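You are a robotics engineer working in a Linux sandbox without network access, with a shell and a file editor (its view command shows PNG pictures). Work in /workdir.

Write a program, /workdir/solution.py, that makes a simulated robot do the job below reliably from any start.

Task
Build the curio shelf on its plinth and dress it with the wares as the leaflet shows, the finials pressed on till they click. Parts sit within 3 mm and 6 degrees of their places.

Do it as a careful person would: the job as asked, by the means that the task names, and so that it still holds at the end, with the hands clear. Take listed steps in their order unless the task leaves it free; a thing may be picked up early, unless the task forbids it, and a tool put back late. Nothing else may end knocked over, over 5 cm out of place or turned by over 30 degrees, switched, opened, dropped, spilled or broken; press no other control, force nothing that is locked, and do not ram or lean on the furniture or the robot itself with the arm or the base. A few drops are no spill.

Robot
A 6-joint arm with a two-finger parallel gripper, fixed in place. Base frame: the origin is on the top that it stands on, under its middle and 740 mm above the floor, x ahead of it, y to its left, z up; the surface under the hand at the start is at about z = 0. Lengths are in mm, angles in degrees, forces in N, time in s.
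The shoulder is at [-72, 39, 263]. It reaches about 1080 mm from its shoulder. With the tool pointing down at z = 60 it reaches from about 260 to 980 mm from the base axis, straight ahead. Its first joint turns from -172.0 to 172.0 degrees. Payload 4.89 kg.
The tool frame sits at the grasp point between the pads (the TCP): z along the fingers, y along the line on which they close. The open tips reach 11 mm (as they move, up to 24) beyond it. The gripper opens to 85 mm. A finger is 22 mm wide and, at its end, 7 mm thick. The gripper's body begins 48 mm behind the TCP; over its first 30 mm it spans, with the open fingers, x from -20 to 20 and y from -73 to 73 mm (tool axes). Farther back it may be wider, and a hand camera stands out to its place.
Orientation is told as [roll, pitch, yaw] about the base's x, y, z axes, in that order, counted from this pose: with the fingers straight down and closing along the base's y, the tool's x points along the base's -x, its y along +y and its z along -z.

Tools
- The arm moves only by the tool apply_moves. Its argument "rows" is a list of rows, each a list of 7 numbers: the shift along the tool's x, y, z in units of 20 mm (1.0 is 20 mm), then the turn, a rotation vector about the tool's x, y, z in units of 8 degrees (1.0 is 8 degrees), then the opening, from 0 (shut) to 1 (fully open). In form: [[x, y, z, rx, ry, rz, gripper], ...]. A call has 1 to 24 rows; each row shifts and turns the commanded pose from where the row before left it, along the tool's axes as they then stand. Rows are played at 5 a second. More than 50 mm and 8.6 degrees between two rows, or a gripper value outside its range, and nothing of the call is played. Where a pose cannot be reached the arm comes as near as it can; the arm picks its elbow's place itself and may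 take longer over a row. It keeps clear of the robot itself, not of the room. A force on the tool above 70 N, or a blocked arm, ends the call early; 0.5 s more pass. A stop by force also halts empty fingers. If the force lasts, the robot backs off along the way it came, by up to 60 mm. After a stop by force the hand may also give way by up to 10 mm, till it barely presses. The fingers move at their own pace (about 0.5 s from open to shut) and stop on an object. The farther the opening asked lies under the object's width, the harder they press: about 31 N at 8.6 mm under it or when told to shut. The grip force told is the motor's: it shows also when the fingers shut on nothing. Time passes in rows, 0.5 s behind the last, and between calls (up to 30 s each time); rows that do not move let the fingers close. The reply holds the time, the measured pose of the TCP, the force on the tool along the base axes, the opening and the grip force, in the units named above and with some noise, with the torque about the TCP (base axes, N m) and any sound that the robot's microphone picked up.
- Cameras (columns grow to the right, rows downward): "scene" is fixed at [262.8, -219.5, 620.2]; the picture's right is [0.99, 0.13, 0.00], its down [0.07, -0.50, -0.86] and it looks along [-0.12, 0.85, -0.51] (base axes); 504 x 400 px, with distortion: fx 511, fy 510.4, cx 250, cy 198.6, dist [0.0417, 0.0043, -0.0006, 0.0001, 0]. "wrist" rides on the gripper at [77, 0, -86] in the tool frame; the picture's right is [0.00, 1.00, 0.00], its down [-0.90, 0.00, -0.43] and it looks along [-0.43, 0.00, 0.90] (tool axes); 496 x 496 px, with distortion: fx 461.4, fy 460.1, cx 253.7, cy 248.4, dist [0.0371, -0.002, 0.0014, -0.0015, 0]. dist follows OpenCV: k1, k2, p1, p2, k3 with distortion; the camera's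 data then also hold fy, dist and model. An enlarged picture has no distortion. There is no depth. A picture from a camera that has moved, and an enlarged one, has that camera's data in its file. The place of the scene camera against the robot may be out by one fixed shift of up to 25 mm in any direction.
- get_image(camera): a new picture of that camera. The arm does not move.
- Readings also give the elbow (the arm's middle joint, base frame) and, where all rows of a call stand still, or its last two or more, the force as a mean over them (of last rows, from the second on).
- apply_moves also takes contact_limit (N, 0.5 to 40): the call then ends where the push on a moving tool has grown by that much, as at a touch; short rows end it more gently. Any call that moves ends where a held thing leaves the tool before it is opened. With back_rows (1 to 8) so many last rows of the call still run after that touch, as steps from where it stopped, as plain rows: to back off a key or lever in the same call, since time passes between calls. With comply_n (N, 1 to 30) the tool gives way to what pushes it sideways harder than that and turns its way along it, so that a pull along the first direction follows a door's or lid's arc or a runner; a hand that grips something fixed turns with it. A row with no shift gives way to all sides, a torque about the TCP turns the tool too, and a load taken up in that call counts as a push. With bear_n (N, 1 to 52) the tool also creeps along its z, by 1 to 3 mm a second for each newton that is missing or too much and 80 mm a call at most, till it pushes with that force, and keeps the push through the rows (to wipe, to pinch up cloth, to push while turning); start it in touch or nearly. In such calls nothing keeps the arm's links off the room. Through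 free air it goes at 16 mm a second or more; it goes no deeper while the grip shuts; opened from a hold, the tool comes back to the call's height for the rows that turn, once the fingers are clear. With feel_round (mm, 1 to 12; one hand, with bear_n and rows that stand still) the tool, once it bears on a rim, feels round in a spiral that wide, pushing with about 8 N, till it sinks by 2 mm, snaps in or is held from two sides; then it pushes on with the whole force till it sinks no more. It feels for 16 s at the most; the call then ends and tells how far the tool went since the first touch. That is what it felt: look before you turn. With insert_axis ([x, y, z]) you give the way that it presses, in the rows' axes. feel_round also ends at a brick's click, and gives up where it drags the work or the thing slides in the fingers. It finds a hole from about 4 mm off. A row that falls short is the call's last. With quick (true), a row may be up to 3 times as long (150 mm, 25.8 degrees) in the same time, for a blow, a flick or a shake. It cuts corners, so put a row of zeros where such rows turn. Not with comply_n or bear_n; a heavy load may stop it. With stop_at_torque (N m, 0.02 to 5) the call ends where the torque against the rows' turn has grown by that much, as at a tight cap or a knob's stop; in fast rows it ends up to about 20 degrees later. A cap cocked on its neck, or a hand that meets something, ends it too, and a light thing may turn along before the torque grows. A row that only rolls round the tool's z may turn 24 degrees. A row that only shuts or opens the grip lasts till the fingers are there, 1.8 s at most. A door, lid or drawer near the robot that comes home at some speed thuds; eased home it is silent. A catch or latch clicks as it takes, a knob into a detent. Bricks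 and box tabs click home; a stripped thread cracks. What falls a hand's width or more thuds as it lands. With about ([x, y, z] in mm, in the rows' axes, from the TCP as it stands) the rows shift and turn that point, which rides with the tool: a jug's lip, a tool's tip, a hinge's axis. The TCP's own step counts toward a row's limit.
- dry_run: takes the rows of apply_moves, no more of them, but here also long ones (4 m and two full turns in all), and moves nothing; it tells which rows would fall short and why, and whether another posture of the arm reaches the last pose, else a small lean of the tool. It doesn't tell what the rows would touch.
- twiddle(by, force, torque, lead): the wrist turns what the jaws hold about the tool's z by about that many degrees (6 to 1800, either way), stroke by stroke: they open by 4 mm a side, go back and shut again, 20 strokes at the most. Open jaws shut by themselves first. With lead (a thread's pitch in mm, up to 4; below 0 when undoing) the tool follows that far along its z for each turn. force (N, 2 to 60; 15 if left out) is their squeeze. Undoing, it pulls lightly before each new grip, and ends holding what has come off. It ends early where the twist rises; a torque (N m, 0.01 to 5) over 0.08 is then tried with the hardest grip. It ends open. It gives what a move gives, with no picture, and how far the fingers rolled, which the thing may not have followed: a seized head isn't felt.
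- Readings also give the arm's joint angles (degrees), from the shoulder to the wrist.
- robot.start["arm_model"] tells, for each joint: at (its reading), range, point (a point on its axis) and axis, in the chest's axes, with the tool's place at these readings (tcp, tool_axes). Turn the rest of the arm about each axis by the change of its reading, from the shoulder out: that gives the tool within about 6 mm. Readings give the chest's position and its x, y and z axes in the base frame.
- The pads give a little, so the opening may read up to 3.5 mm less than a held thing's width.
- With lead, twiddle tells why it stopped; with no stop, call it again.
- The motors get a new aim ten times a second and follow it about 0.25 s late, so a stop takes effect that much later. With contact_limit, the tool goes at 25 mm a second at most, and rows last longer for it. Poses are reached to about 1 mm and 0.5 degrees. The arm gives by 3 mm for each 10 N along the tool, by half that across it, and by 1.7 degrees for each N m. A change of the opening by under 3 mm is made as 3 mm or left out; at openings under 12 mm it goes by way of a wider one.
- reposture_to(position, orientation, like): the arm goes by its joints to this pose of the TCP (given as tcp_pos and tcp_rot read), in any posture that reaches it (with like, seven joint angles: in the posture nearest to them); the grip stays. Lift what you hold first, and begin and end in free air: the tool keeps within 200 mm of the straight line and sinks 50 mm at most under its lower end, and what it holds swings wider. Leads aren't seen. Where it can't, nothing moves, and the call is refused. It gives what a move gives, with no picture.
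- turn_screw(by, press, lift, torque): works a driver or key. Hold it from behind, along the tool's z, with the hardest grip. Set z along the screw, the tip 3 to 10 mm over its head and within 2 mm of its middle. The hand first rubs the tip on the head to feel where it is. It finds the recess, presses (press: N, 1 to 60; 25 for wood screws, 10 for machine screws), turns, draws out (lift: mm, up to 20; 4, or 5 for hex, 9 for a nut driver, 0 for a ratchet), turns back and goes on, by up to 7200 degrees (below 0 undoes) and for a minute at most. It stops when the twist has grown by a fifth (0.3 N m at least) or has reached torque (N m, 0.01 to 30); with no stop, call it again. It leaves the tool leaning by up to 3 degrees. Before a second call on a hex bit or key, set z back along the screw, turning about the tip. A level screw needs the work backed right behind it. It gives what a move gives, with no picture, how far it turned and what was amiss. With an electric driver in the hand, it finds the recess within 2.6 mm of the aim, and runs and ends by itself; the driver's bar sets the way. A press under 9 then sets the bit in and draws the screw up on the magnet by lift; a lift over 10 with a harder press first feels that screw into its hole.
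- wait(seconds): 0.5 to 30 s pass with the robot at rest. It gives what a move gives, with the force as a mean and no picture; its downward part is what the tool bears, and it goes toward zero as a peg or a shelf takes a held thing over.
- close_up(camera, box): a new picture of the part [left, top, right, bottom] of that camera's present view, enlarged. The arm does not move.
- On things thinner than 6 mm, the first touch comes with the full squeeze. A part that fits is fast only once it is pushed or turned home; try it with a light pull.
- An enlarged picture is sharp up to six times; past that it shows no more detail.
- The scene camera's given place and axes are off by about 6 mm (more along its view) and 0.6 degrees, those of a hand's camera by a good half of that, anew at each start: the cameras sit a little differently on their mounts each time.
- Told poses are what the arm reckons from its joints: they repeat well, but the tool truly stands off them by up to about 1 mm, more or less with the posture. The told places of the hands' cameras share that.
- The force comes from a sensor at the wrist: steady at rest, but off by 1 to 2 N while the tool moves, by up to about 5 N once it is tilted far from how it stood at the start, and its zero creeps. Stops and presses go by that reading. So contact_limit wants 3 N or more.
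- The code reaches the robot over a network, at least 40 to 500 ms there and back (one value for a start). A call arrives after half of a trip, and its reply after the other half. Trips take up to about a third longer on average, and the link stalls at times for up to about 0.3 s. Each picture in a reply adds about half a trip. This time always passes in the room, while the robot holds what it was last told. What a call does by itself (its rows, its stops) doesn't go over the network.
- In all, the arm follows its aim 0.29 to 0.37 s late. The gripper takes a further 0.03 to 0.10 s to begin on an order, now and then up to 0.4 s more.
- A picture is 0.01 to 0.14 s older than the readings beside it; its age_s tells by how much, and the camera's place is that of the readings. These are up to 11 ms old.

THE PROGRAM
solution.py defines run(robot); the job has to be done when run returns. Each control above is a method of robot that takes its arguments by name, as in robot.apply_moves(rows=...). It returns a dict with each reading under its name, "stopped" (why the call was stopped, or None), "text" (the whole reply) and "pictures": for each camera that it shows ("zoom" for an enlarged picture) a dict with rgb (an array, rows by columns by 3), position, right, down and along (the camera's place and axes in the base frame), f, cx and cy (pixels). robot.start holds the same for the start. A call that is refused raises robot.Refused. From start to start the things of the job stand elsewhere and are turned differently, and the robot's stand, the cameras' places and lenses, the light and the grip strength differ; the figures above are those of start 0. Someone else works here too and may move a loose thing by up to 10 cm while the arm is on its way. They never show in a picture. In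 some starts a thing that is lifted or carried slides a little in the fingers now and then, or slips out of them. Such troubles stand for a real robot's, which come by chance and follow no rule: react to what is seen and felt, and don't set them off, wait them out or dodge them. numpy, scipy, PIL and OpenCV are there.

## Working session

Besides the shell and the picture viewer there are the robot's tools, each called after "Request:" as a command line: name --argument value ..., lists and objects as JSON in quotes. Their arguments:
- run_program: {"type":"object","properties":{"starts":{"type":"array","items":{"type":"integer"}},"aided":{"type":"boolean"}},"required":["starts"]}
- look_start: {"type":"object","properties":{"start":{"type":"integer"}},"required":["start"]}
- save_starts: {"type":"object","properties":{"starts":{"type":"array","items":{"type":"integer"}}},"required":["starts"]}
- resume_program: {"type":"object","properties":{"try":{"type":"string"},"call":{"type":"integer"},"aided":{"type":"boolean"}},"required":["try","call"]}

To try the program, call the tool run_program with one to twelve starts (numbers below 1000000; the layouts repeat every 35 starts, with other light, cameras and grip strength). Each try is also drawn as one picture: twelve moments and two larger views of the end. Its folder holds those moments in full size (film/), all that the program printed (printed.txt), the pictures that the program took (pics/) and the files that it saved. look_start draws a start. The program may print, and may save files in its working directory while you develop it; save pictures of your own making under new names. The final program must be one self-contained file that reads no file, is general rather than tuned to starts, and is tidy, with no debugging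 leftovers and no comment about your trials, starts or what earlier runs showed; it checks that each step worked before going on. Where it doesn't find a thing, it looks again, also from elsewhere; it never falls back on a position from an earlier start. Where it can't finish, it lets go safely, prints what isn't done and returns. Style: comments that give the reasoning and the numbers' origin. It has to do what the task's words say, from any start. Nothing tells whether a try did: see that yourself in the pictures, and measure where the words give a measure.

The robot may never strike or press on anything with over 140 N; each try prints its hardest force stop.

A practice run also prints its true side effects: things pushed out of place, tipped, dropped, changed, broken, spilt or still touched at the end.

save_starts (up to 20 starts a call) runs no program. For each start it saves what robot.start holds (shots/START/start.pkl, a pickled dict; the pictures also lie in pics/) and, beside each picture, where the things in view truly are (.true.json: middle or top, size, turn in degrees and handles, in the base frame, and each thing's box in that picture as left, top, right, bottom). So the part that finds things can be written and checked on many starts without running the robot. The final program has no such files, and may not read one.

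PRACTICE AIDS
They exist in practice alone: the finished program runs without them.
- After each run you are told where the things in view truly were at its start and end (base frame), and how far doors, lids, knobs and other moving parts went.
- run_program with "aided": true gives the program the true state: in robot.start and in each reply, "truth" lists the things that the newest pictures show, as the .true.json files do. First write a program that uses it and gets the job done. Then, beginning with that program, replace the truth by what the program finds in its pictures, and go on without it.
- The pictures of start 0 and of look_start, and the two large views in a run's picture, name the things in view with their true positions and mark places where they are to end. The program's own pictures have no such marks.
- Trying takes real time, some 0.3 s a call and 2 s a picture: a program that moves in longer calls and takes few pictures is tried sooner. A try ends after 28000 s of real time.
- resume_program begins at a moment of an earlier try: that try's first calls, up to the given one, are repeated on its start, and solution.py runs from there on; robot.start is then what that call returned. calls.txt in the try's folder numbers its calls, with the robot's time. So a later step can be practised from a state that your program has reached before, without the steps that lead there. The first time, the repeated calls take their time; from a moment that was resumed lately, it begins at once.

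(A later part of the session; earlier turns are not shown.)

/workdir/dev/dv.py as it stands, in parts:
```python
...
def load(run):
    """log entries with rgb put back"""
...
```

```bash
cd /workdir/dev; cat b_vision.py
```

```text
# ------------------------------------------------------------------------------------------------
# Pictures
# ------------------------------------------------------------------------------------------------

# The hand camera in the tool frame; its axes are the picture's right, its down and its view.
MOUNT = pose((76.8, 0, -86.1), np.array([[0, 1, 0], [-0.9028, 0, -0.43], [-0.43, 0, 0.9028]]).T)
PICTURE, FOCAL = 496, 461       # its size and focal length in pixels


def ramp(value, zero, one):
    return np.clip((value - zero) / (one - zero), 0, 1)


def finger_reach(gap):
    """How far the tips stand beyond the TCP: they swing on 57 mm links, from 24 to 11 mm."""
    return 24 - 57.15 + np.sqrt(57.15 ** 2 - (gap / 2 - 6) ** 2)


def finger_solids(gap):
    """Pad, its backing and the links of either finger, in the tool frame."""
    tip, y = finger_reach(gap), gap / 2
    one = [block((-11, 11), (y, y + 7.5), (tip - 38, tip)),
           block((-8, 8), (y + 7, y + 14), (tip - 42, tip - 6)),
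           np.vstack([block((-20, 20), (y - 1, y + 30), (tip - 38, tip - 55)),
                      block((-20, 20), (5, 70), (-80,))])]
    return one + [solid * (1, -1, 1) for solid in one]


class View:
    """A hand camera picture without distortion, with the colours of the kit marked in it."""

    def __init__(self, picture, gap, optics):
        self.optics = optics
        f = picture["f"]
        self.K = np.array([[f, 0, picture["cx"]], [0, picture.get("fy", f), picture["cy"]],
                           [0, 0, 1]])
        u, _, vt = np.linalg.svd(np.array([picture[k] for k in ("right", "down", "along")]).T)
        self.told = pose(picture["position"], u @ vt)
        self.tool = self.told @ inverse(MOUNT)
        rgb = np.asarray(picture["rgb"], np.float32)
        self.size = rgb.shape[1::-1]
        self.usable = np.ones(rgb.shape[:2], np.float32)
        if "dist" in picture:
            maps = cv2.initUndistortRectifyMap(self.K, np.asarray(picture["dist"], float), None,
                                               self.K, self.size, cv2.CV_32FC1)
            rgb = cv2.remap(rgb, *maps, cv2.INTER_CUBIC, borderMode=cv2.BORDER_REPLICATE)
            self.usable = cv2.remap(self.usable, *maps, cv2.INTER_NEAREST)
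        self.rgb = np.clip(rgb, 0, 255).astype(np.uint8)
        self.fingers = self.silhouette([carry(self.tool, s) for s in finger_solids(gap)])
        # Until the mount is calibrated the fingers may show up to 5 mm off.
        margin = int(f / 110 * (1.5 if optics.calibrated else 5))
        self.usable *= 1 - cv2.dilate(self.fingers, np.ones((2 * margin + 1,) * 2, np.uint8))
        self._cache = {}

    @property
    def camera(self):
        return self.told @ self.optics.mount_error

    def project(self, points, camera=None):
        """Pixels and depths of points in the base frame."""
        local = carry(inverse(self.camera if camera is None else camera), points)
        depth = np.maximum(local[:, 2], 1.0)
        return (local[:, :2] / depth[:, None]) * np.diag(self.K)[:2] + self.K[:2, 2], depth

    def silhouette(self, solids):
        mask = np.zeros(self.size[::-1], np.uint8)
        for solid in solids:
            pixels, depth = self.project(solid)
            if (depth > 5).sum() > 2:
                outline = cv2.convexHull(np.round(pixels[depth > 5] * 8).astype(np.int32))
                cv2.fillConvexPoly(mask, outline, 1, shift=3)
        return mask

    def apart_from(self, things):
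        """1 for the pixels that show none of these (shape, pose) pairs, else 0."""
        covered = self.silhouette([carry(T, s) for shape, T in things for s in shape.solids])
        return 1 - cv2.dilate(covered, np.ones((5, 5), np.uint8))

    def without(self, outlines):
        """The same view, but for a band of 5 pixels to either side of these outlines."""
        view, lines = copy.copy(self), [np.int32(self.project(o)[0].round()) for o in outlines]
        view.usable = cv2.polylines(self.usable.copy(), lines, True, 0, 10)
        return view

    @staticmethod
    def sample(image, pixels):
        p = np.asarray(pixels, np.float32).reshape(len(pixels), -1, 2)
        values = cv2.remap(image, p[..., 0], p[..., 1], cv2.INTER_LINEAR)
        return values.reshape(pixels.shape[:-1] + image.shape[2:])

    def level(self, image, z, corner, cell, cells):
        """The image as it lies on the level plane at z, on a grid of cells from a corner."""
        plane = np.array([[cell, 0, corner[0]], [0, cell, corner[1]], [0, 0, z], [0, 0, 1]])
        H = self.K @ (inverse(self.camera) @ plane)[:3]
        ahead = np.add.outer(H[2, 1] * np.arange(cells), H[2, 0] * np.arange(cells)) + H[2, 2] > 0
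        flags = cv2.INTER_LINEAR | cv2.WARP_INVERSE_MAP
        return cv2.warpPerspective(image, H, (cells, cells), flags=flags) * ahead

    def chroma(self):
        """log(R/G), log(G/B) and log G. The 8 counts added keep grain in the dark from showing."""
        logs = np.log(cv2.GaussianBlur(self.rgb.astype(np.float32), (0, 0), 0.9) + 8)
        return logs[..., 0] - logs[..., 1], logs[..., 1] - logs[..., 2], logs[..., 1]

    def shading(self):
        """The picture on a square-root scale, where edges in light and in shade count alike."""
        return cv2.GaussianBlur(np.sqrt(self.rgb.astype(np.float32) + 4), (0, 0), 0.7)

    def mask(self, colour):
        """How well each pixel matches a colour, from 0 to 1."""
        if not self._cache:
            red, yellow, light = self.chroma()
            # The table takes out the colour cast: it stands (0.14, 0.27) off grey, at hue 62.
            red, yellow = red - self.optics.table[0] + 0.14, yellow - self.optics.table[1] + 0.27
            hue, strength = np.degrees(np.arctan2(yellow, red)), np.hypot(red, yellow)
            redder = red - 0.14 - 0.35 * (yellow - 0.27)
            table = (ramp(np.abs(redder), 0.10, 0.05) * ramp(yellow, 0.08, 0.15)
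                     * ramp(yellow, 0.62, 0.5))
            sure = table > 0.9
            bright = light - (np.median(light[sure]) if sure.sum() > 3000 else np.log(160))
            masks = dict(
                table=table * ramp(bright, -1.2, -0.9),
                wood=ramp(redder, 0.05, 0.12) * ramp(hue, 2, 9) * ramp(hue, 60, 52),
                red=ramp(np.abs(hue), 18, 11) * ramp(strength, 0.1, 0.25),
                blue=ramp(np.abs(hue + 115), 50, 35) * ramp(strength, 0.08, 0.16),
                celadon=ramp(np.abs((hue - 150 + 180) % 360 - 180), 55, 40)
                * ramp(strength, 0.07, 0.14),
                white=ramp(strength, 0.15, 0.09) * ramp(bright, -0.9, -0.6),
                grey=ramp(strength, 0.2, 0.12) * ramp(bright, -1.7, -1.35),
                brass=ramp(np.abs(hue - 76), 18, 12) * ramp(strength, 0.48, 0.62))
            # Printed paper is white with marks all over it; walls are white too, but plain.
            marks = ramp(cv2.blur(light, (9, 9)) - light, 0.05, 0.12) * self.usable
            masks["print"] = (ramp(cv2.GaussianBlur(marks, (0, 0), 14), 0.03, 0.07) * (1 - table)
                              * ramp(cv2.GaussianBlur(masks["white"], (0, 0), 14), 0.25, 0.4))
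            self._cache = {k: (m * 255).astype(np.uint8) for k, m in masks.items()}
        return self._cache[colour].astype(np.float32) / 255 * self.usable

    def body(self, shape):
        """The pixels that may show a shape.

        White glaze is dark grey in the shade, and red glaze is brown where it mirrors the table.
        """
        own = self.mask("grey" if shape.colour == "white" else shape.colour)
        return np.maximum(own, 0.6 * self.mask("wood")) if shape.colour == "red" else own


class Optics:
    """What is learnt about the hand camera in a run: its mount's error and the table's colour."""

    def __init__(self):
        self.mount_error = np.eye(4)
        self.calibrated = False
        self.table = (0.14, 0.29)

    def learn_table(self, views, spot):
        """The table's is the commonest colour within 250 mm of a spot in the middle of the work."""
        patch = spot + block(*[np.arange(-250, 251, 6)] * 2, (0,))
        samples = []
        for view in views:
            pixels = view.project(patch)[0]
            colours = view.sample(np.dstack(view.chroma()[:2]), pixels)
            samples.append(colours[view.sample(view.usable, pixels) > 0.99])
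        samples = np.vstack(samples)
        self.table = np.median(samples, axis=0)
        for _ in range(5):
            nearest = np.argsort(np.linalg.norm(samples - self.table, axis=1))[:len(samples) // 2]
            self.table = np.median(samples[nearest], axis=0)


# ------------------------------------------------------------------------------------------------
# Fitting shapes to pictures
# ------------------------------------------------------------------------------------------------

# support: the share of the visible edges that the pictures show where the model has them;
# fill: the share of the body that has its colour; seen: the length of visible edge, in mm.
Fit = namedtuple("Fit", "pose support fill seen")

EDGE_CONTRAST = 0.22    # least step of the shading per pixel; grain and wood figure stay under it


def visible_edges(view, shape, T, others):
    """Indices of the shape's edge points that show in the view, and which are on its outline."""
    index, outline = shape.edges_towards(carry(inverse(T), view.camera[:3, 3]))
    index = index[view.sample(view.usable, view.project(carry(T, shape.point[index]))[0]) > 0.99]
    for other, U in others:
        if len(index):
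            eye = carry(inverse(U), view.camera[:3, 3])
            points = carry(inverse(U) @ T, shape.point[index])
            # Started 1.5 mm towards the eye, a ray doesn't count what the part merely touches.
            index = index[~other.hides(points + 1.5 * unit(eye - points), eye, 0.2)]
    return index, outline[index]


class EdgeSearch:
    """The steps of shading found across each of a shape's visible edges in one view."""

    def __init__(self, view, shape, T, others, reach):
        self.view = view
        index, outline = visible_edges(view, shape, T, others)
        self.points = shape.point[index]
        if not len(index):
            return
        self.pixels, depth = view.project(carry(T, self.points))
        step = view.project(carry(T, self.points + shape.step[index]))[0] - self.pixels
        inward = view.project(carry(T, self.points + shape.inward[index]))[0] - self.pixels
        self.scale = view.K[0, 0] / depth                                   # pixels per mm
        self.length = np.linalg.norm(step, axis=1) / self.scale
        along = unit(step)
        self.normals = along[:, ::-1] * (1, -1)
        self.normals *= np.where((self.normals * inward).sum(1) > 0, -1, 1)[:, None]

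        half = int(np.clip(reach * np.median(self.scale), 3, 60)) + 3
        self.offsets = np.arange(-half, half + 1.0)
        lines = self.pixels[:, None] + self.offsets[:, None] * self.normals[:, None]
        shading = view.shading()
        profile = sum(view.sample(shading, lines + k * along[:, None]) for k in (-1.5, 0, 1.5)) / 3
        change = np.linalg.norm(np.gradient(profile, axis=1), axis=2)
        # The part's side of an edge can't be table, nor can the other side of a crease. Glaze
        # mirrors the table at a grazing angle, so the test is made 2 mm in.
        table, inset = view.mask("table"), np.maximum(2 * self.scale, 2)[:, None] * self.normals
        change_ok = 1 - view.sample(table, lines - inset[:, None])
        crease = ~outline & (shape.kind[index] == CREASE)
        change_ok[crease] *= 1 - view.sample(table, lines + inset[:, None] / 2)[crease]
        before, after = np.roll(change, 1, axis=1), np.roll(change, -1, axis=1)
        peak = (change >= before) & (change > after) & (change > EDGE_CONTRAST) & (change_ok > 0.3)
        peak &= view.sample(view.usable, lines) > 0.99
        peak[:, :2] = peak[:, -2:] = False
        self.strength = peak * np.sqrt(np.minimum(change, 2.0)) * change_ok
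        self.places = self.offsets + 0.5 * (before - after) / np.minimum(
            before - 2 * change + after, -1e-6) * peak

    def misses(self, T, camera=None):
        """How many pixels each step lies from the model's edge at pose T."""
        moved = self.view.project(carry(T, self.points), camera)[0] - self.pixels
        return self.places - (moved * self.normals).sum(1)[:, None]

    def best(self, T, spread):
        """For each edge point the likeliest step within about spread mm: its place and weight."""
        width = np.maximum(spread * self.scale, 0.8)[:, None]
        likely = self.strength / (1 + (self.misses(T) / width) ** 2) ** 2
        rows, pick = np.arange(len(likely)), likely.argmax(1)
        weight = likely[rows, pick] * self.length / np.maximum(width[:, 0], 1) ** 2
        return self.places[rows, pick], weight

    def residuals(self, T, places, camera=None):
        moved = self.view.project(carry(T, self.points), camera)[0] - self.pixels
        return (moved * self.normals).sum(1) - places

    def supported(self, T):
        """The length of edge with a step within 0.6 mm (1.3 pixels at least) of it."""
        close = np.abs(self.misses(T)) < np.maximum(0.6 * self.scale, 1.3)[:, None]
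        return self.length[(close & (self.strength > 0)).any(1)].sum()


def linearised(function, count):
    """The value and the derivatives, at zero, of a function of count numbers."""
    now = function(np.zeros(count))
    return now, np.column_stack([(function(0.01 * e) - now) / 0.01 for e in np.eye(count)])


def newton_step(residuals, count):
    now, jacobian = linearised(residuals, count)
    return -np.linalg.lstsq(jacobian, now, rcond=None)[0]


def coarse_fit(searches, start, whiten, reach):
    """The pose that lays the most edge on steps of shading, from a grid round start.

    A plain descent would settle on whatever edges lie nearest, such as those of a slot behind.
    """
    rates = [linearised(lambda change: s.residuals(nudged(start, change), 0), 6)[1]
             for s in searches]
    in_mm = np.vstack([r / s.scale[:, None] for r, s in zip(rates, searches)])
    # The grid runs along the three changes that the freedom allows and the pictures show most.
    shown, ways = eigh(in_mm.T @ in_mm / len(in_mm), whiten.T @ whiten)
    shown, ways = np.sqrt(np.maximum(shown[3:], 1e-9)), ways[:, 3:]
    spacing = max(0.5, reach / 13, 0.7 / max(np.median(s.scale) for s in searches))
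    counts = (np.minimum(2.5 * shown, 0.8 * reach) / spacing).astype(int)
    grid = np.array(list(itertools.product(*(range(-n, n + 1) for n in counts)))) * spacing / shown
    score = -1.5 * (grid ** 2).sum(1)
    for s, rate in zip(searches, rates):
        every = slice(None, None, len(rate) // 150 + 1)
        width = np.maximum(1.2 * spacing * s.scale[every], 1.2)[:, None, None]
        near = np.exp(-0.5 * ((s.places[every, None] - s.offsets[:, None]) / width) ** 2)
        evidence = (near * np.minimum(s.strength[every, None], 0.8)).max(2)
< truncated lines 285-323 >
..., 1.3 * spacing], [0.5, 0.3, 0.2]):
        searches = search_edges(views, shape, T, others, 1.5 * spreads[0] + 0.5)
        if not searches:
            return Fit(start, 0.0, 0.0, 0.0)
        for spread in np.repeat(spreads, 2):
            picks = [s.best(T, spread) for s in searches]

            def residuals(change):
                U = nudged(T, change)
                # Neighbouring points err together, so 10 mm of edge count as one measurement.
                edges = [s.residuals(U, places) * np.sqrt(weight / 10)
                         for s, (places, weight) in zip(searches, picks)]
                return np.concatenate(edges + [whiten @ difference(start, U)])
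            T = nudged(T, newton_step(residuals, 6))
    seen = sum(s.length.sum() for s in searches)
    support = sum(s.supported(T) for s in searches) / max(seen, 1)
    dbgfit(views,shape,start,whiten,others,reach,T)
    return Fit(T, support, colour_fill(views, shape, T, others), seen)


def on_level(T, height=0.5, lean=0.15, slide=50, spin=30):
    """The freedom of a thing that rests on a level top: it may only slide and turn about z."""
    freedom = np.array([slide, slide, height, lean, lean, spin])
    return np.diag(1 / freedom) @ np.kron(np.eye(2), T[:3, :3])


def in_fingers(shape, grip, slide):
    """The freedom of a held part: it slides and turns in the pads' plane, and hardly otherwise."""
    R, p = grip[:3, :3], grip[:3, 3]
    to_tool = np.block([[R, np.radians(np.cross(p, R.T).T)], [np.zeros((3, 3)), R]])
    # A bellied part can also roll sideways between the pads, and the teapot twist about its axis.
    roll = slide if shape in (VASE, TEAPOT, LID) else 0.8
    twist = np.diag([1, 1, 1, 1, 1, 0.15 if shape is TEAPOT else 1])
    return np.diag(1 / np.array([slide, 0.8, slide, roll, 1.3 * slide, 0.8])) @ to_tool @ twist


def track(view, shape, T, freedom, others, rivals=()):
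    """Fits a shape that should be at pose T; freedom(slide) tells how it may have moved.

    Some changes hardly show, such as the distance of a cup seen from above. So a large one is
    believed only if it fits clearly better than a small one. rivals are poses still farther off.
    """
    best = fit([view], shape, T, freedom(1), others, 2.5)
    for starts, enough in (([T], 0.88), (rivals, 0.78)):
        if len(starts) and best.support < enough:
            far = max((fit([view], shape, U, freedom(6), others, 10) for U in starts),
                      key=lambda found: found.support * min(found.seen, best.seen / 2))
            # On a small part a few millimetres of edge may show or fade by chance.
            best = far if far.support > best.support + max(0.1, 7 / max(best.seen, 20)) else best
    return best


def calibrate(optics, views, shape, T, others):
    """Finds the error of the camera's mount, and the pose of a shape that all the views show."""
    poses = [fit([view], shape, T, on_level(T, 3, 0.3), others, 7.0).pose for view in views]
    searches = [(s, s.best(U, 0.3)) for view, U in zip(views, poses)
                for s in search_edges([view], shape, U, others, 1.0)]
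    start = flat(T)
    for spread in (None, None, None, 1.0, 0.6, 0.4, 0.3):
        if spread:
            searches = [(s, s.best(T, spread)) for s, _ in searches]

        def residuals(change):
            U, error = nudged(T, change[:6]), nudged(optics.mount_error, change[6:])
            edges = [s.residuals(U, places, s.view.told @ error) * np.sqrt(weight / 10)
                     for s, (places, weight) in searches]
            # The mount is said to be off by some 3.5 mm and 0.35 degrees.
            mount = difference(np.eye(4), error) / (3, 3, 3, 0.3, 0.3, 0.3)
            level = on_level(start, 0.3, 0.05) @ difference(start, U)
            return np.concatenate(edges + [mount, level])
        change = newton_step(residuals, 12)
        T, optics.mount_error = nudged(T, change[:6]), nudged(optics.mount_error, change[6:])
    optics.calibrated = True
    return T


def candidates(views, shape, rest, centre, radius, yaws, others):
    """Yields likely poses within radius of centre, for a shape that rests as in the pose rest.

    Three level slices of the shape are slid over maps of where the views have its colour at
    those heights; its colour in a band round a slice counts against a place.
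    """
    cell = 2.0 if shape.radius < 200 else 5.0
    corners = carry(rest, shape.corners)
    reach = int((np.hypot(*corners[:, :2].T).max() + 10) / cell) + 1
    cells = 2 * (int(radius / cell) + reach) + 1
    corner = np.asarray(centre[:2]) - cell * (cells // 2)
    grid = np.mgrid[-reach:reach + 1, -reach:reach + 1][::-1].reshape(2, -1).T * cell
    low, high = corners[:, 2].min(), min(corners[:, 2].max(), 90 + rest[2, 3])
    masks = [np.array([v.mask(shape.colour), v.mask("table"), v.usable]) * v.apart_from(others)
             for v in views]
    layers = []
    for z in low + (high - low) * np.array([0.2, 0.5, 0.8]):
        own, table, seen = sum(np.array([v.level(m, z, corner, cell, cells) for m in three])
                               for v, three in zip(views, masks))
        # Table seen through a place rules it out; another colour may only stand before it.
        occupied = own / (own + 3 * table + 0.4 * np.maximum(seen - own - table, 0) + 0.02)
        points = carry(inverse(rest), np.column_stack([grid, np.full(len(grid), z)]))
        body = (shape.depth(points) > 0).reshape(2 * reach + 1, -1)
        if body.any():
            away = distance_transform_edt(~body) * cell
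            band = (away > cell) & (away < 5 + 2 * cell)
            layers.append((occupied.astype(np.float32), body, band))
    body_area, band_area = (sum(layer[k].sum() for layer in layers) for k in (1, 2))
    best, best_yaw = -1.0, 0.0
    for yaw in yaws:
        spin = cv2.getRotationMatrix2D((reach, reach), -float(yaw), 1)
        score = 0
        for occupied, body, band in layers:
            kernel = (body / body_area - 0.7 * band / band_area).astype(np.float32)
            score += cv2.matchTemplate(occupied, cv2.warpAffine(kernel, spin, kernel.shape),
                                       cv2.TM_CCORR)
        best_yaw, best = np.where(score > best, yaw, best_yaw), np.maximum(score, best)
    while best.max() > 0.25:
        row, column = np.unravel_index(best.argmax(), best.shape)
        x, y = corner + cell * (np.array([column, row]) + reach)
        yield shift(x, y, 0) @ turn(Z, best_yaw[row, column]) @ rest
        cv2.circle(best, (int(column), int(row)), int(max(12, 0.4 * shape.radius) / cell), -1, -1)



@functools.cache
def aspects(shape):
    """400 directions round a shape; for each, 32 visible edge points, steps and edge length."""
    k = np.arange(400) + 0.5
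    z, angle = 1 - k / 200, np.pi * (1 + np.sqrt(5)) * k        # a Fibonacci spiral
    directions = np.column_stack([*np.sqrt(1 - z * z) * (np.cos(angle), np.sin(angle)), z])
    picks, lengths = [], []
    for direction in directions:
        index = shape.edges_towards(shape.middle + 350 * direction)[0]
        run = np.cumsum(np.linalg.norm(np.cross(shape.step[index], direction), axis=1))
        picks.append(index[np.searchsorted(run, (np.arange(32) + 0.5) / 32 * run[-1])])
        lengths.append(run[-1])
    return directions, shape.point[picks] - shape.middle, shape.step[picks], np.array(lengths)


class Traces:
    """The colour and the edges in a view that known things don't account for, as signs of a shape.

    Many poses are judged at once, each given by its axes and by the place of the shape's middle.
    """

    def __init__(self, view, shape, others, clutter):
        self.view, self.shape = view, shape
        own, table = view.body(shape), view.mask("table")
        # On a known thing of the same colour, or on one of any colour, the colour says little.
        alike = [o for o in others if o[0].colour in (shape.colour, "print")]
        new = view.apart_from(alike + clutter)
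        self.colour = ((0.9 + 0.6 * new) * own - 0.5 - table) * view.usable

        slopes = [cv2.Sobel(view.shading(), -1, *d) / 8 for d in ((1, 0), (0, 1))]
        edges = cv2.Canny(*[(1000 * s).astype(np.int16) for s in slopes],
                          500 * EDGE_CONTRAST, 800 * EDGE_CONTRAST, L2gradient=True)
        for i, (other, T) in enumerate(others):
            index = visible_edges(view, other, T, others[:i] + others[i + 1:])[0]
            ends = [view.project(carry(T, other.point[index] + half * other.step[index]))[0]
                    for half in (-0.5, 0.5)]
            cv2.polylines(edges, list(np.stack(ends, 1).round().astype(np.int32)), False, 0, 4)
        # Glaze and print are full of marks of their own, and so are the table's shadows.
        marked = [o for o in others if o[0].colour not in ("wood", "pine")]
        plain = view.apart_from(marked + clutter)
        edges = (edges * plain > 0) & (cv2.dilate(own, np.ones((7, 7))) > 0.3)
        dx, dy = slopes
        angle = np.arctan2(-2 * (dx * dy).sum(2), (dy * dy - dx * dx).sum(2)) / 2
        # For each of 8 directions, how far off the nearest edge is that runs that way.
        self.away = np.array([cv2.distanceTransform(
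            np.uint8(~(edges & (np.abs(np.sin(angle - k * np.pi / 8)) < 0.3))), cv2.DIST_L2, 3)
            for k in range(8)])

    def seen(self, axes, middles, points):
        """Rows, columns and camera coordinates of points of the shape, and which of them show."""
        view, to_camera = self.view, inverse(self.view.camera)
        local = points @ (to_camera[:3, :3] @ axes).swapaxes(1, 2)
        local += carry(to_camera, middles)[:, None]
        pixels = local[..., :2] / np.maximum(local[..., 2:], 1) * view.K[0, 0] + view.K[:2, 2]
        nearest = np.clip(pixels + 0.5, 0, np.subtract(view.size, 1)).astype(int)
        column, row = np.moveaxis(nearest, 2, 0)
        within = (np.abs(pixels[..., 0] - column) < 1) & (np.abs(pixels[..., 1] - row) < 1)
        return row, column, local, view.usable[row, column] * within

    def colour_score(self, axes, middles, count):
        points = self.shape.core[:count] - self.shape.middle
        row, column, _, shown = self.seen(axes, middles, points)
        return (self.colour[row, column] * shown).mean(1)

    def score(self, axes, middles, spread):
        """About the length of edge found within spread mm, less a share of what is missing."""
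        directions, points, steps, lengths = aspects(self.shape)
        to_eye = ((self.view.camera[:3, 3] - middles)[:, None] @ axes)[:, 0]
        aspect = (to_eye @ directions.T).argmax(1)
        row, column, local, shown = self.seen(axes, middles, points[aspect])
        step = steps[aspect] @ (self.view.camera[:3, :3].T @ axes).swapaxes(1, 2)
        dx, dy = np.moveaxis(step[..., :2] * local[..., 2:] - local[..., :2] * step[..., 2:], 2, 0)
        away = self.away[(np.arctan2(dy, dx) * 8 / np.pi).round().astype(int) % 8, row, column]
        found = 1 / (1 + np.minimum(away * local[..., 2] / self.view.K[0, 0] / spread, 100) ** 2)
        return (lengths[aspect] * ((found - 0.25) * shown).mean(1)
                + 0.5 * lengths.mean() * self.colour_score(axes, middles, 24))


def tumbled(views, shape, centre, radius, others, clutter):
    """Likely poses within radius of centre for a fallen shape, which may lie anyhow on anything.

    Of many random poses, the best are bettered by ever smaller random changes.
    """
    random = np.random.default_rng(0)
    traces, footprints = [Traces(view, shape, others, clutter) for view in views], clutter[0][0]
    levels = [0, 0] + [T[2, 3] + s.solids[0][:, 2].max() for s, T in others
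                       if (s in (PLINTH, RACK, *BOARDS) or s in UPRIGHTS and shape in BOARDS)
                       and T[2, 3] + s.high[2] > 15
                       and plan_distance(T[:3, 3], centre) < radius + s.radius]
    hull = (shape.corners - shape.middle)[ConvexHull(shape.corners).vertices]
    # Half of them lie as a part can on a level top.
    tipped, spun = random.choice([0, tilts(shape)[0]], 1500), random.uniform(0, 360, 1500)
    stances = Rotation.from_euler("yz", np.column_stack([tipped, spun]), degrees=True)
    anyhow = Rotation.from_quat(random.normal(size=(1500, 4)))
    turns = np.vstack([stances.as_matrix(), anyhow.as_matrix()])
    heights = -(turns[:, 2] @ hull.T).min(1)

    def best(count, axes, middles, scores):
        """The best so many. Each better one in the same 30 mm cell counts against a pose."""
        order = np.argsort(-scores)
        cells = np.unique((middles[order, :2] // 30) @ (1, 1000), return_inverse=True)[1]
        tallies = np.cumsum(cells[:, None] == np.arange(cells.max() + 1), axis=0)
        rivals = tallies[np.arange(len(cells)), cells]
        order = order[np.argsort(rivals > count // 6, kind="stable")[:count]]
        return axes[order], middles[order]

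    def scores(axes, middles, spread):
        sunk = np.maximum(-(axes[:, 2] @ hull.T).min(1) - middles[:, 2] - spread, 0)
        free = footprints.depth(middles) < 0
        return sum(t.score(axes, middles, spread) for t in traces) * free - 20 * sunk

    batches = []
    for _ in range(12):
        pick = random.integers(len(turns), size=40000)
        middles = np.column_stack([centre[:2] + random.uniform(-radius, radius, (len(pick), 2)),
                                   heights[pick] + random.choice(levels, len(pick))])
        # Colour is quick to judge, and rules out most. A little noise keeps a choice among equals.
        rough = sum(t.colour_score(turns[pick], middles, 8) for t in traces) / len(traces)
        rough += random.normal(0, 0.1, len(pick)) - (footprints.depth(middles * (1, 1, 0)) >= 0)
        axes, middles = best(4000, turns[pick], middles, rough)
        batches.append(best(40, axes, middles, scores(axes, middles, 3)))
    axes, middles = map(np.concatenate, zip(*batches))
    for size, count in zip(np.geomspace(5, 0.8, 18), np.geomspace(480, 60, 18).astype(int)):
        changes = random.normal(0, size, (len(axes), 16, 6))
        changes *= random.uniform(0, 1.5, (len(axes), 16, 1))
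        changes[:, 0] = 0
        turned_by = Rotation.from_rotvec(changes[..., 3:].reshape(-1, 3) * 1.3 / shape.radius)
        axes = turned_by.as_matrix() @ np.repeat(axes, 16, 0)
        middles = (middles[:, None] + changes[..., :3]).reshape(-1, 3)
        score = scores(axes, middles, 0.8 + 0.45 * size)
        heirs = np.arange(0, len(score), 16) + score.reshape(-1, 16).argmax(1)
        axes, middles = best(count, axes[heirs], middles[heirs], score[heirs])
    poses = []
    for R, middle in zip(axes, middles):
        T = right_way_up(shape, pose(middle, R) @ shift(*-shape.middle))
        changes = (difference(U, nearest_like(shape, T, U)) for U in poses)
        if all(np.linalg.norm(change / (1, 1, 1, 3, 3, 3)) > 5 for change in changes):
            poses.append(T)
    return poses[:10]
```

```bash
cd /workdir/dev; cat c_arm.py; ls /workdir/runs | tail -40
```

```text
# ------------------------------------------------------------------------------------------------
# The arm: reach, clearance, routes and moves
# ------------------------------------------------------------------------------------------------

# Link sizes as robot.start["arm_model"] gives them.
WAIST = np.array([60.0, 0, 263])        # on the first joint's axis, at the shoulder's height
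UPPER_ARM, FOREARM, WRIST_LINK, SIDE_STEP, HAND = 425, 392, 100, 134, 242
FULL_STRETCH = 811                      # shoulder to the forearm's end with the elbow bent by 14
POST = np.array([-82, -142, 598])       # the top of a post on the robot's stand
STAND = Shape("dark", [block((-180, 180), (-200, 200), (0, 125))])     # with the 20 mm it keeps off
FULL_GAP = 85
NO_LOAD = np.zeros((0, 3))


def hand_pose(position, yaw, lean=0.0):
    """Fingers down, the camera facing along yaw. A lean below 0 tips the fingers that way too."""
    return pose(position) @ turn(Z, yaw) @ turn(Y, lean) @ pose(axes=np.diag([-1.0, 1, -1]))


def raised(T, height):
    return shift(0, 0, height) @ T


def arm_axes(waist, pitch):
    """Unit vectors: outward, to the arm's left, and along the short wrist link."""
    out = np.array([np.cos(waist), np.sin(waist), 0])
    return out, np.array([-out[1], out[0], 0]), out * np.cos(pitch) - Z * np.sin(pitch)


def posture(T):
    """Waist angle, wrist's reach, TCP height, and the wrist's pitch, swing and roll (radians).

    Blending these gives moves that swing round the robot and never overwind the last joint.
    """
    x, z = T[:3, 0], T[:3, 2]
    wrist = T[:3, 3] - HAND * z - WAIST
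    waist = np.arctan2(wrist[1], wrist[0]) - np.arcsin(min(1, SIDE_STEP / np.hypot(*wrist[:2])))
    out, left, _ = arm_axes(waist, 0)
    link = unit(cross(z, left))
    return np.array([waist, wrist @ out, T[2, 3], np.arctan2(-link[2], link @ out),
                     np.arccos(z @ left), np.arctan2(cross(x, link) @ z, -link @ x)])


def from_posture(u):
    """The pose for a posture, drawn in as far as the arm's length demands."""
    waist, reach, height, pitch, swing, roll = u
    out, left, link = arm_axes(waist, pitch)
    z = left * np.cos(swing) + cross(left, link) * np.sin(swing)
    x = -link * np.cos(roll) - cross(z, link) * np.sin(roll)
    rise = height - HAND * z[2] - WRIST_LINK * link[2] - WAIST[2]
    reach = min(reach, np.sqrt(max(FULL_STRETCH ** 2 - rise ** 2, 0)) + WRIST_LINK * link @ out)
    position = WAIST + reach * out + SIDE_STEP * left + HAND * z
    return pose((*position[:2], height), np.column_stack([x, cross(z, x), z]))


def arm_at(T):
    """Rows of centre and radius that cover the arm up to the gripper, and the pose's slack.

    The slack tells how far, in mm or degrees, T lies within the nearest of the arm's limits.
    """
    waist, _, _, pitch, swing, roll = posture(T)
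    out, left, link = arm_axes(waist, pitch)
    wrist = T[:3, 3] - HAND * T[:3, 2]
    end = wrist - WRIST_LINK * link - SIDE_STEP * left
    stretch = np.linalg.norm(end - WAIST)
    slack = min(stretch - 165, FULL_STRETCH + 1 - stretch, (end - WAIST) @ out - 60,
                168 - abs(np.degrees(roll)), 72 - abs(np.degrees(swing) - 90))
    if slack < -3:
        return None, slack
    lift = np.arctan2(end[2] - WAIST[2], (end - WAIST) @ out) + np.arccos(
        (stretch ** 2 + UPPER_ARM ** 2 - FOREARM ** 2) / (2 * stretch * UPPER_ARM))
    elbow = WAIST + UPPER_ARM * (out * np.cos(lift) + Z * np.sin(lift))
    upper_arm = np.linspace(WAIST, elbow, 8) + 138 * left
    forearm = np.linspace(elbow, end, 12) + 7 * left
    # The arm refuses to bring its forearm nearer to the post, or its hand nearer to the post or
    # to its own links, than dry runs tell here.
    post = np.linspace(POST * (1, 1, 0), POST, 16)
    hand = carry(T, [(0, 0, 0), (0, 0, -HAND), (0, 0, -120), (80, 0, -100)])
    slack = min(slack, cdist(forearm, post).min() - 102, cdist(hand, post).min() - 105,
                cdist(hand, upper_arm).min() - 150, cdist(hand, forearm).min() - 85)
    corner = end + SIDE_STEP * left
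    links = [(upper_arm[3:], 65), (forearm, 52),
             (np.linspace(end - 20 * left, corner, 5), 50),
             (np.linspace(corner - 25 * link, wrist, 4), 50),
             (np.linspace(wrist - 25 * T[:3, 2], wrist + 110 * T[:3, 2], 5), 47)]
    return np.vstack([np.column_stack([centres, np.full(len(centres), radius)])
                      for centres, radius in links]), slack


@functools.cache
def hand_skin(gap):
    """Points all over the gripper, in the tool frame; closest together on the fingertips."""
    rest = [block((-20, 20), (-38, 38), (-48, -80)), turned((38, -76), (38, -140)),
            block((60, 102), (-17, 17), (-77, -128)),       # the camera,
            block((30, 70), (-17, 17), (-100, -135)),       # its bracket
            block((-57, -35), (-17, 17), (-82, -135))]      # and the gripper's plug
    solids = finger_solids(gap) + rest
    return np.vstack([surface_points(s, 4 if s[:, 2].max() > 0 else 9) for s in solids])


def box_distances(points, shape, T):
    """Points in the frame of a shape at pose T, and how far at least they are from it."""
    local = T[:3, :3].T @ (points.T - T[:3, 3:])
    return local.T, np.maximum(shape.low[:, None] - local, local - shape.high[:, None]).max(0)


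def clearance(points, things, least=40.0):
    """The least distance of points (or spheres, with a radius added) to (shape, pose) pairs."""
    radii = points[:, 3] if points.shape[1] > 3 else np.zeros(len(points))
    for shape, T in things:
        local, distances = box_distances(points[:, :3], shape, T)
        near = distances < radii + least
        if near.any():
            least = min(least, (-shape.depth(local[near]) - radii[near]).min())
    return least


def hand_clearance(poses, gap, things, load=NO_LOAD):
    """The least room, up to 25 mm, for arm, hand and a load's points; -inf if out of reach."""
    spheres, slacks = zip(*map(arm_at, poses))
    if min(slacks) < -2.5:
        return -np.inf
    # The room runs out steadily past a limit, so that an arm that has strayed there finds back.
    # The arm's outline is known less well than the hand's, so it keeps 8 mm more.
    least = clearance(np.vstack(spheres) + (0, 0, 0, 8), things, 25 + 10 * min(0, *slacks))
    skin, poses = np.vstack([hand_skin(round(gap)), load]), np.array(poses)
    # Only what comes near a ball round the skin needs the test point by point.
    for piece in (skin[skin[:, 2] > -45], skin[skin[:, 2] <= -45]):
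        middle = (piece.min(0) + piece.max(0)) / 2
        radius, middles = cdist([middle], piece).max(), (poses @ (*middle, 1))[:, :3]
        for thing in things:
            near = poses[box_distances(middles, *thing)[1] < radius + least]
            if len(near):
                least = clearance(np.vstack([carry(T, piece) for T in near]), [thing], least)
    return least


def line(A, B, step, turn_step=7.0):
    """Poses from A (left out) straight to B, at most step mm and turn_step degrees apart."""
    change = difference(A, B)
    count = int(max(np.linalg.norm(change[:3]) / step, np.linalg.norm(change[3:]) / turn_step)) + 1
    return [nudged(A, change * (i + 1) / count) for i in range(count)]


def sweep(A, B, step):
    """Like line, but blending the postures."""
    a, b = posture(A), posture(B)
    count = 1
    while True:
        poses = [from_posture(u) for u in np.linspace(a, b, count + 1)]
        changes = np.array([difference(P, Q) for P, Q in zip(poses, poses[1:])])
        excess = max(np.linalg.norm(changes[:, :3], axis=1).max() / step,
                     np.linalg.norm(changes[:, 3:], axis=1).max() / 8.2)
        if excess <= 1:
            return poses[1:]
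        count = int(count * excess) + 1


def ways_up(T):
    """Ways to rise from T, for each mm of height: plumb, along the fingers, outward and inward."""
    out = unit((T[:3, 3] - WAIST) * (1, 1, 0))
    return Z, -T[:3, 2] / max(-T[2, 2], 0.5), Z + 0.6 * out, Z - 0.6 * out


def routes(start, goal, room, room_aloft):
    """Yields the upper corners of clear ways up from start, across and down, plainest first.

    room tells the least room along a list of poses. Each way is as low as leaves 18 mm across.
    """
    ends = start, goal

    @functools.cache
    def top(end, *rise):
        return from_posture(posture(shift(*rise) @ ends[end]))

    @functools.cache
    def leads_up(end, *rise):
        return room(line(ends[end], top(end, *rise), 12)) > min(room([ends[end]]), 7) - 1

    @functools.cache
    def leads_across(a, b):
        return room_aloft(sweep(top(*a), top(*b), 14)) > 18

    for choice in sorted(itertools.product(range(4), repeat=2), key=sum):
        for height in min(start[2, 3], goal[2, 3]) + np.arange(0, 450, 25):
            a, b = ((end, *max(0, height - T[2, 3]) * ways_up(T)[choice[end]])
                    for end, T in enumerate(ends))
            if leads_across(a, a) and leads_across(b, b):
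                if not (leads_up(*a) and leads_up(*b)):
                    break
                if leads_across(a, b):
                    yield top(*a), top(*b)
                    break


class Arm:
    """Moves the hand and takes pictures. aim is the commanded pose, tool the measured one."""

    def __init__(self, robot):
        self.robot, self.optics = robot, Optics()
        self.opening, self.offset, self.clicks = FULL_GAP, np.zeros(3), 0
        self.note(robot.start)
        # The TCP readings and the hand camera's told place differ by a small fixed shift.
        self.offset = self.look().tool[:3, 3] - self.tool[:3, 3]
        self.note(robot.start)
        self.aim = self.tool

    def note(self, reply):
        roll, pitch, yaw = reply["tcp_rot"]
        self.tool = (pose(reply["tcp_pos"] + self.offset) @ turn(Z, yaw) @ turn(Y, pitch)
                     @ turn(X, roll) @ hand_pose((0, 0, 0), 0))
        self.gap, self.text = reply["finger_gap"], reply["text"]
        self.force = np.array(reply.get("mean force", reply["ft_force"]))
        self.clicks += "snap" in str(reply.get("heard"))

    def rows(self, poses):
        changes = [difference(A, B) for A, B in zip([self.aim] + poses, poses)]
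        return [[*map(float, c / (20, 20, 20, 8, 8, 8)), float(self.opening / FULL_GAP)]
                for c in changes]

    def reaches(self, poses):
        """Whether the arm can go straight from one of these poses to the next, by a dry run."""
        try:
            return "fall short" not in self.robot.dry_run(rows=self.rows(poses))["text"]
        except self.robot.Refused:      # too long to be tried at once; the move itself will tell
            return True

    def play(self, poses, **options):
        """Goes through the poses, a row each. Returns why it stopped short, or None."""
        for first in range(0, len(poses), 24):
            chunk = poses[first:first + 24]
            try:
                reply = self.robot.apply_moves(rows=self.rows(chunk), **options)
            except self.robot.Refused as refusal:
                return str(refusal)
            self.note(reply)
            stop = reply["stopped"] or ("out of reach" if "out of reach" in self.text else None)
            self.aim = self.tool if stop else chunk[-1]
            if stop:
                return stop
        # Rows are relative, so small errors in the aim would add up. In free air the hand rests
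        # within 0.7 mm of the true aim: move the reckoning halfway there.
        if np.linalg.norm(self.force) < 3:
            self.aim = nudged(self.aim, 0.5 * difference(self.aim, self.tool))
        return None

    def set_fingers(self, opening):
        self.opening = float(np.clip(opening, 0, FULL_GAP))
        return self.play([self.aim] * 3)

    def look(self, shape=None, T=None):
        """A hand camera picture; enlarged round a shape at pose T, if that is small in it."""
        reply = None
        if shape is not None:
            local = carry(inverse(self.tool @ MOUNT) @ T, shape.corners)
            pixels = local[:, :2] / np.maximum(local[:, 2:], 20) * FOCAL + PICTURE / 2
            low, high = np.clip([pixels.min(0), pixels.max(0)], 0, PICTURE)
            # Keep 15 mm of the surroundings in the picture; past 4 times there is no more to gain.
            margin = 15 * FOCAL / max(local[:, 2].mean(), 20)
            half = max((high - low).max() / 2 + margin, PICTURE / 8)
            if half < 0.42 * PICTURE:
                x, y = np.clip((low + high) / 2, half, PICTURE - half)
                box = [int(v) for v in (x - half, y - half, x + half, y + half)]
                reply = self.robot.close_up(camera="wrist", box=box)["pictures"]["zoom"]
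        if reply is None:
            reply = self.robot.get_image(camera="wrist")["pictures"]["wrist"]
        return View(reply, self.gap, self.optics)


def look_pose(point, yaw, distance, lean=0.0):
    """The hand's pose that has point in the middle of the picture, at that distance."""
    T = hand_pose((0, 0, 0), yaw, lean)
    return pose(point - carry(T @ MOUNT, distance * Z)) @ T


046_start36
047_start17
048_start17
049_start100
049_start101
049_start102
049_start103
049_start104
049_start105
049_start106
049_start107
050_start105
051_start102
052_start101
053_start100
054_start108
054_start109
054_start110
054_start111
054_start112
054_start113
054_start114
054_start115
054_start116
054_start117
054_start118
054_start119
055_start114
055_start116
055_start120
055_start121
055_start122
055_start123
055_start124
055_start125
055_start126
055_start127
055_start128
055_start129
056_start123
```

```bash
cd /workdir/dev; ls ../shots | tr '\n' ' '; ls ../shots/0 ../shots/0/pics 2>/dev/null; python3 - <<'E'
import json,glob
f=sorted(glob.glob('/workdir/shots/0/**/*.true.json',recursive=True))
print(f)
d=json.load(open(f[0]))
print(json.dumps(d)[:2500])
E
```

```text
0 1 10 11 12 13 14 15 16 17 18 19 2 20 21 22 23 24 25 26 27 28 29 3 30 31 32 33 34 4 5 6 7 8 9 ../shots/0:
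pics
start.pkl

../shots/0/pics:
000_scene.json
000_scene.png
000_scene.true.json
000_wrist.json
000_wrist.png
000_wrist.true.json
['/workdir/shots/0/pics/000_scene.true.json', '/workdir/shots/0/pics/000_wrist.true.json']
{"time_s": 0.0, "things": [{"name": "shelf plinth", "centre": [241.0, 595.0, 11.0], "size": [290.0, 84.0, 22.0], "yaw": 47.0, "tilt": 0, "foot_top_z": [0.0, 22.0], "box": [219, 211, 359, 297]}, {"name": "medium upright", "centre": [-28.0, 507.0, 48.0], "size": [10.0, 58.0, 78.0], "yaw": 56.0, "tilt": 0, "foot_top_z": [9.0, 87.0], "box": [130, 229, 155, 270]}, {"name": "medium upright", "centre": [8.0, 560.0, 48.0], "size": [10.0, 58.0, 78.0], "yaw": 56.0, "tilt": 0, "foot_top_z": [9.0, 87.0], "box": [155, 214, 182, 254]}, {"name": "tallest upright", "centre": [-64.0, 454.0, 73.0], "size": [10.0, 58.0, 128.0], "yaw": 56.0, "tilt": 0, "foot_top_z": [9.0, 137.0], "box": [93, 220, 127, 288]}, {"name": "short upright", "centre": [26.0, 587.0, 38.0], "size": [10.0, 58.0, 58.0], "yaw": 56.0, "tilt": 0, "foot_top_z": [9.0, 67.0], "box": [171, 217, 195, 247]}, {"name": "tall upright", "centre": [-46.0, 480.0, 63.0], "size": [10.0, 58.0, 108.0], "yaw": 56.0, "tilt": 0, "foot_top_z": [9.0, 117.0], "box": [110, 222, 141, 279]}, {"name": "short upright", "centre": [-10.0, 533.0, 38.0], "size": [10.0, 58.0, 58.0], "yaw": 56.0, "tilt": 0, "foot_top_z": [9.0, 67.0], "box": [143, 230, 169, 262]}, {"name": "long shelf board", "centre": [415.0, 858.0, 5.0], "size": [180.0, 58.0, 10.0], "yaw": -127.0, "tilt": 0, "foot_top_z": [0.0, 10.0], "box": [341, 172, 405, 212]}, {"name": "short shelf board", "centre": [263.0, 869.0, 5.0], "size": [130.0, 58.0, 10.0], "yaw": 47.0, "tilt": 0, "foot_top_z": [0.0, 10.0], "box": [280, 170, 336, 199]}, {"name": "top shelf board", "centre":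 [108.0, 731.0, 9.0], "size": [224.0, 58.0, 18.0], "yaw": 46.0, "tilt": 0, "foot_top_z": [0.0, 18.0], "box": [186, 185, 283, 235]}, {"name": "show cup", "centre": [-202.0, 488.0, 14.0], "size": [48.0, 48.0, 28.0], "yaw": -48.0, "tilt": 0, "foot_top_z": [0.0, 28.0], "box": [33, 249, 62, 273]}, {"name": "show cup", "centre": [-120.0, 569.0, 14.0], "size": [48.0, 48.0, 28.0], "yaw": -108.0, "tilt": 0, "foot_top_z": [0.0, 28.0], "box": [95, 236, 111, 248]}, {"name": "show cup", "centre": [127.0, 413.0, 14.0], "size": [48.0, 48.0, 28.0], "yaw": 82.0, "tilt": 0, "foot_top_z": [0.0, 28.0], "box": [201, 291, 230, 319]}, {"name": "bud vase", "centre": [344.0, 562.0, 40.0], "size": [48.0, 46.0, 81.0], "yaw": 63.0, "tilt": 0, "foot_top_z": [0.0, 81.0], "box": [335, 230, 362, 274]}, {"name": "show teapot", "centre": [522.0, 726.0, 25.0], "size": [91.0, 63.0, 50.0], "yaw": -107.0, "tilt": 0, "foot_top_z": [0.0, 50.0], "h
```

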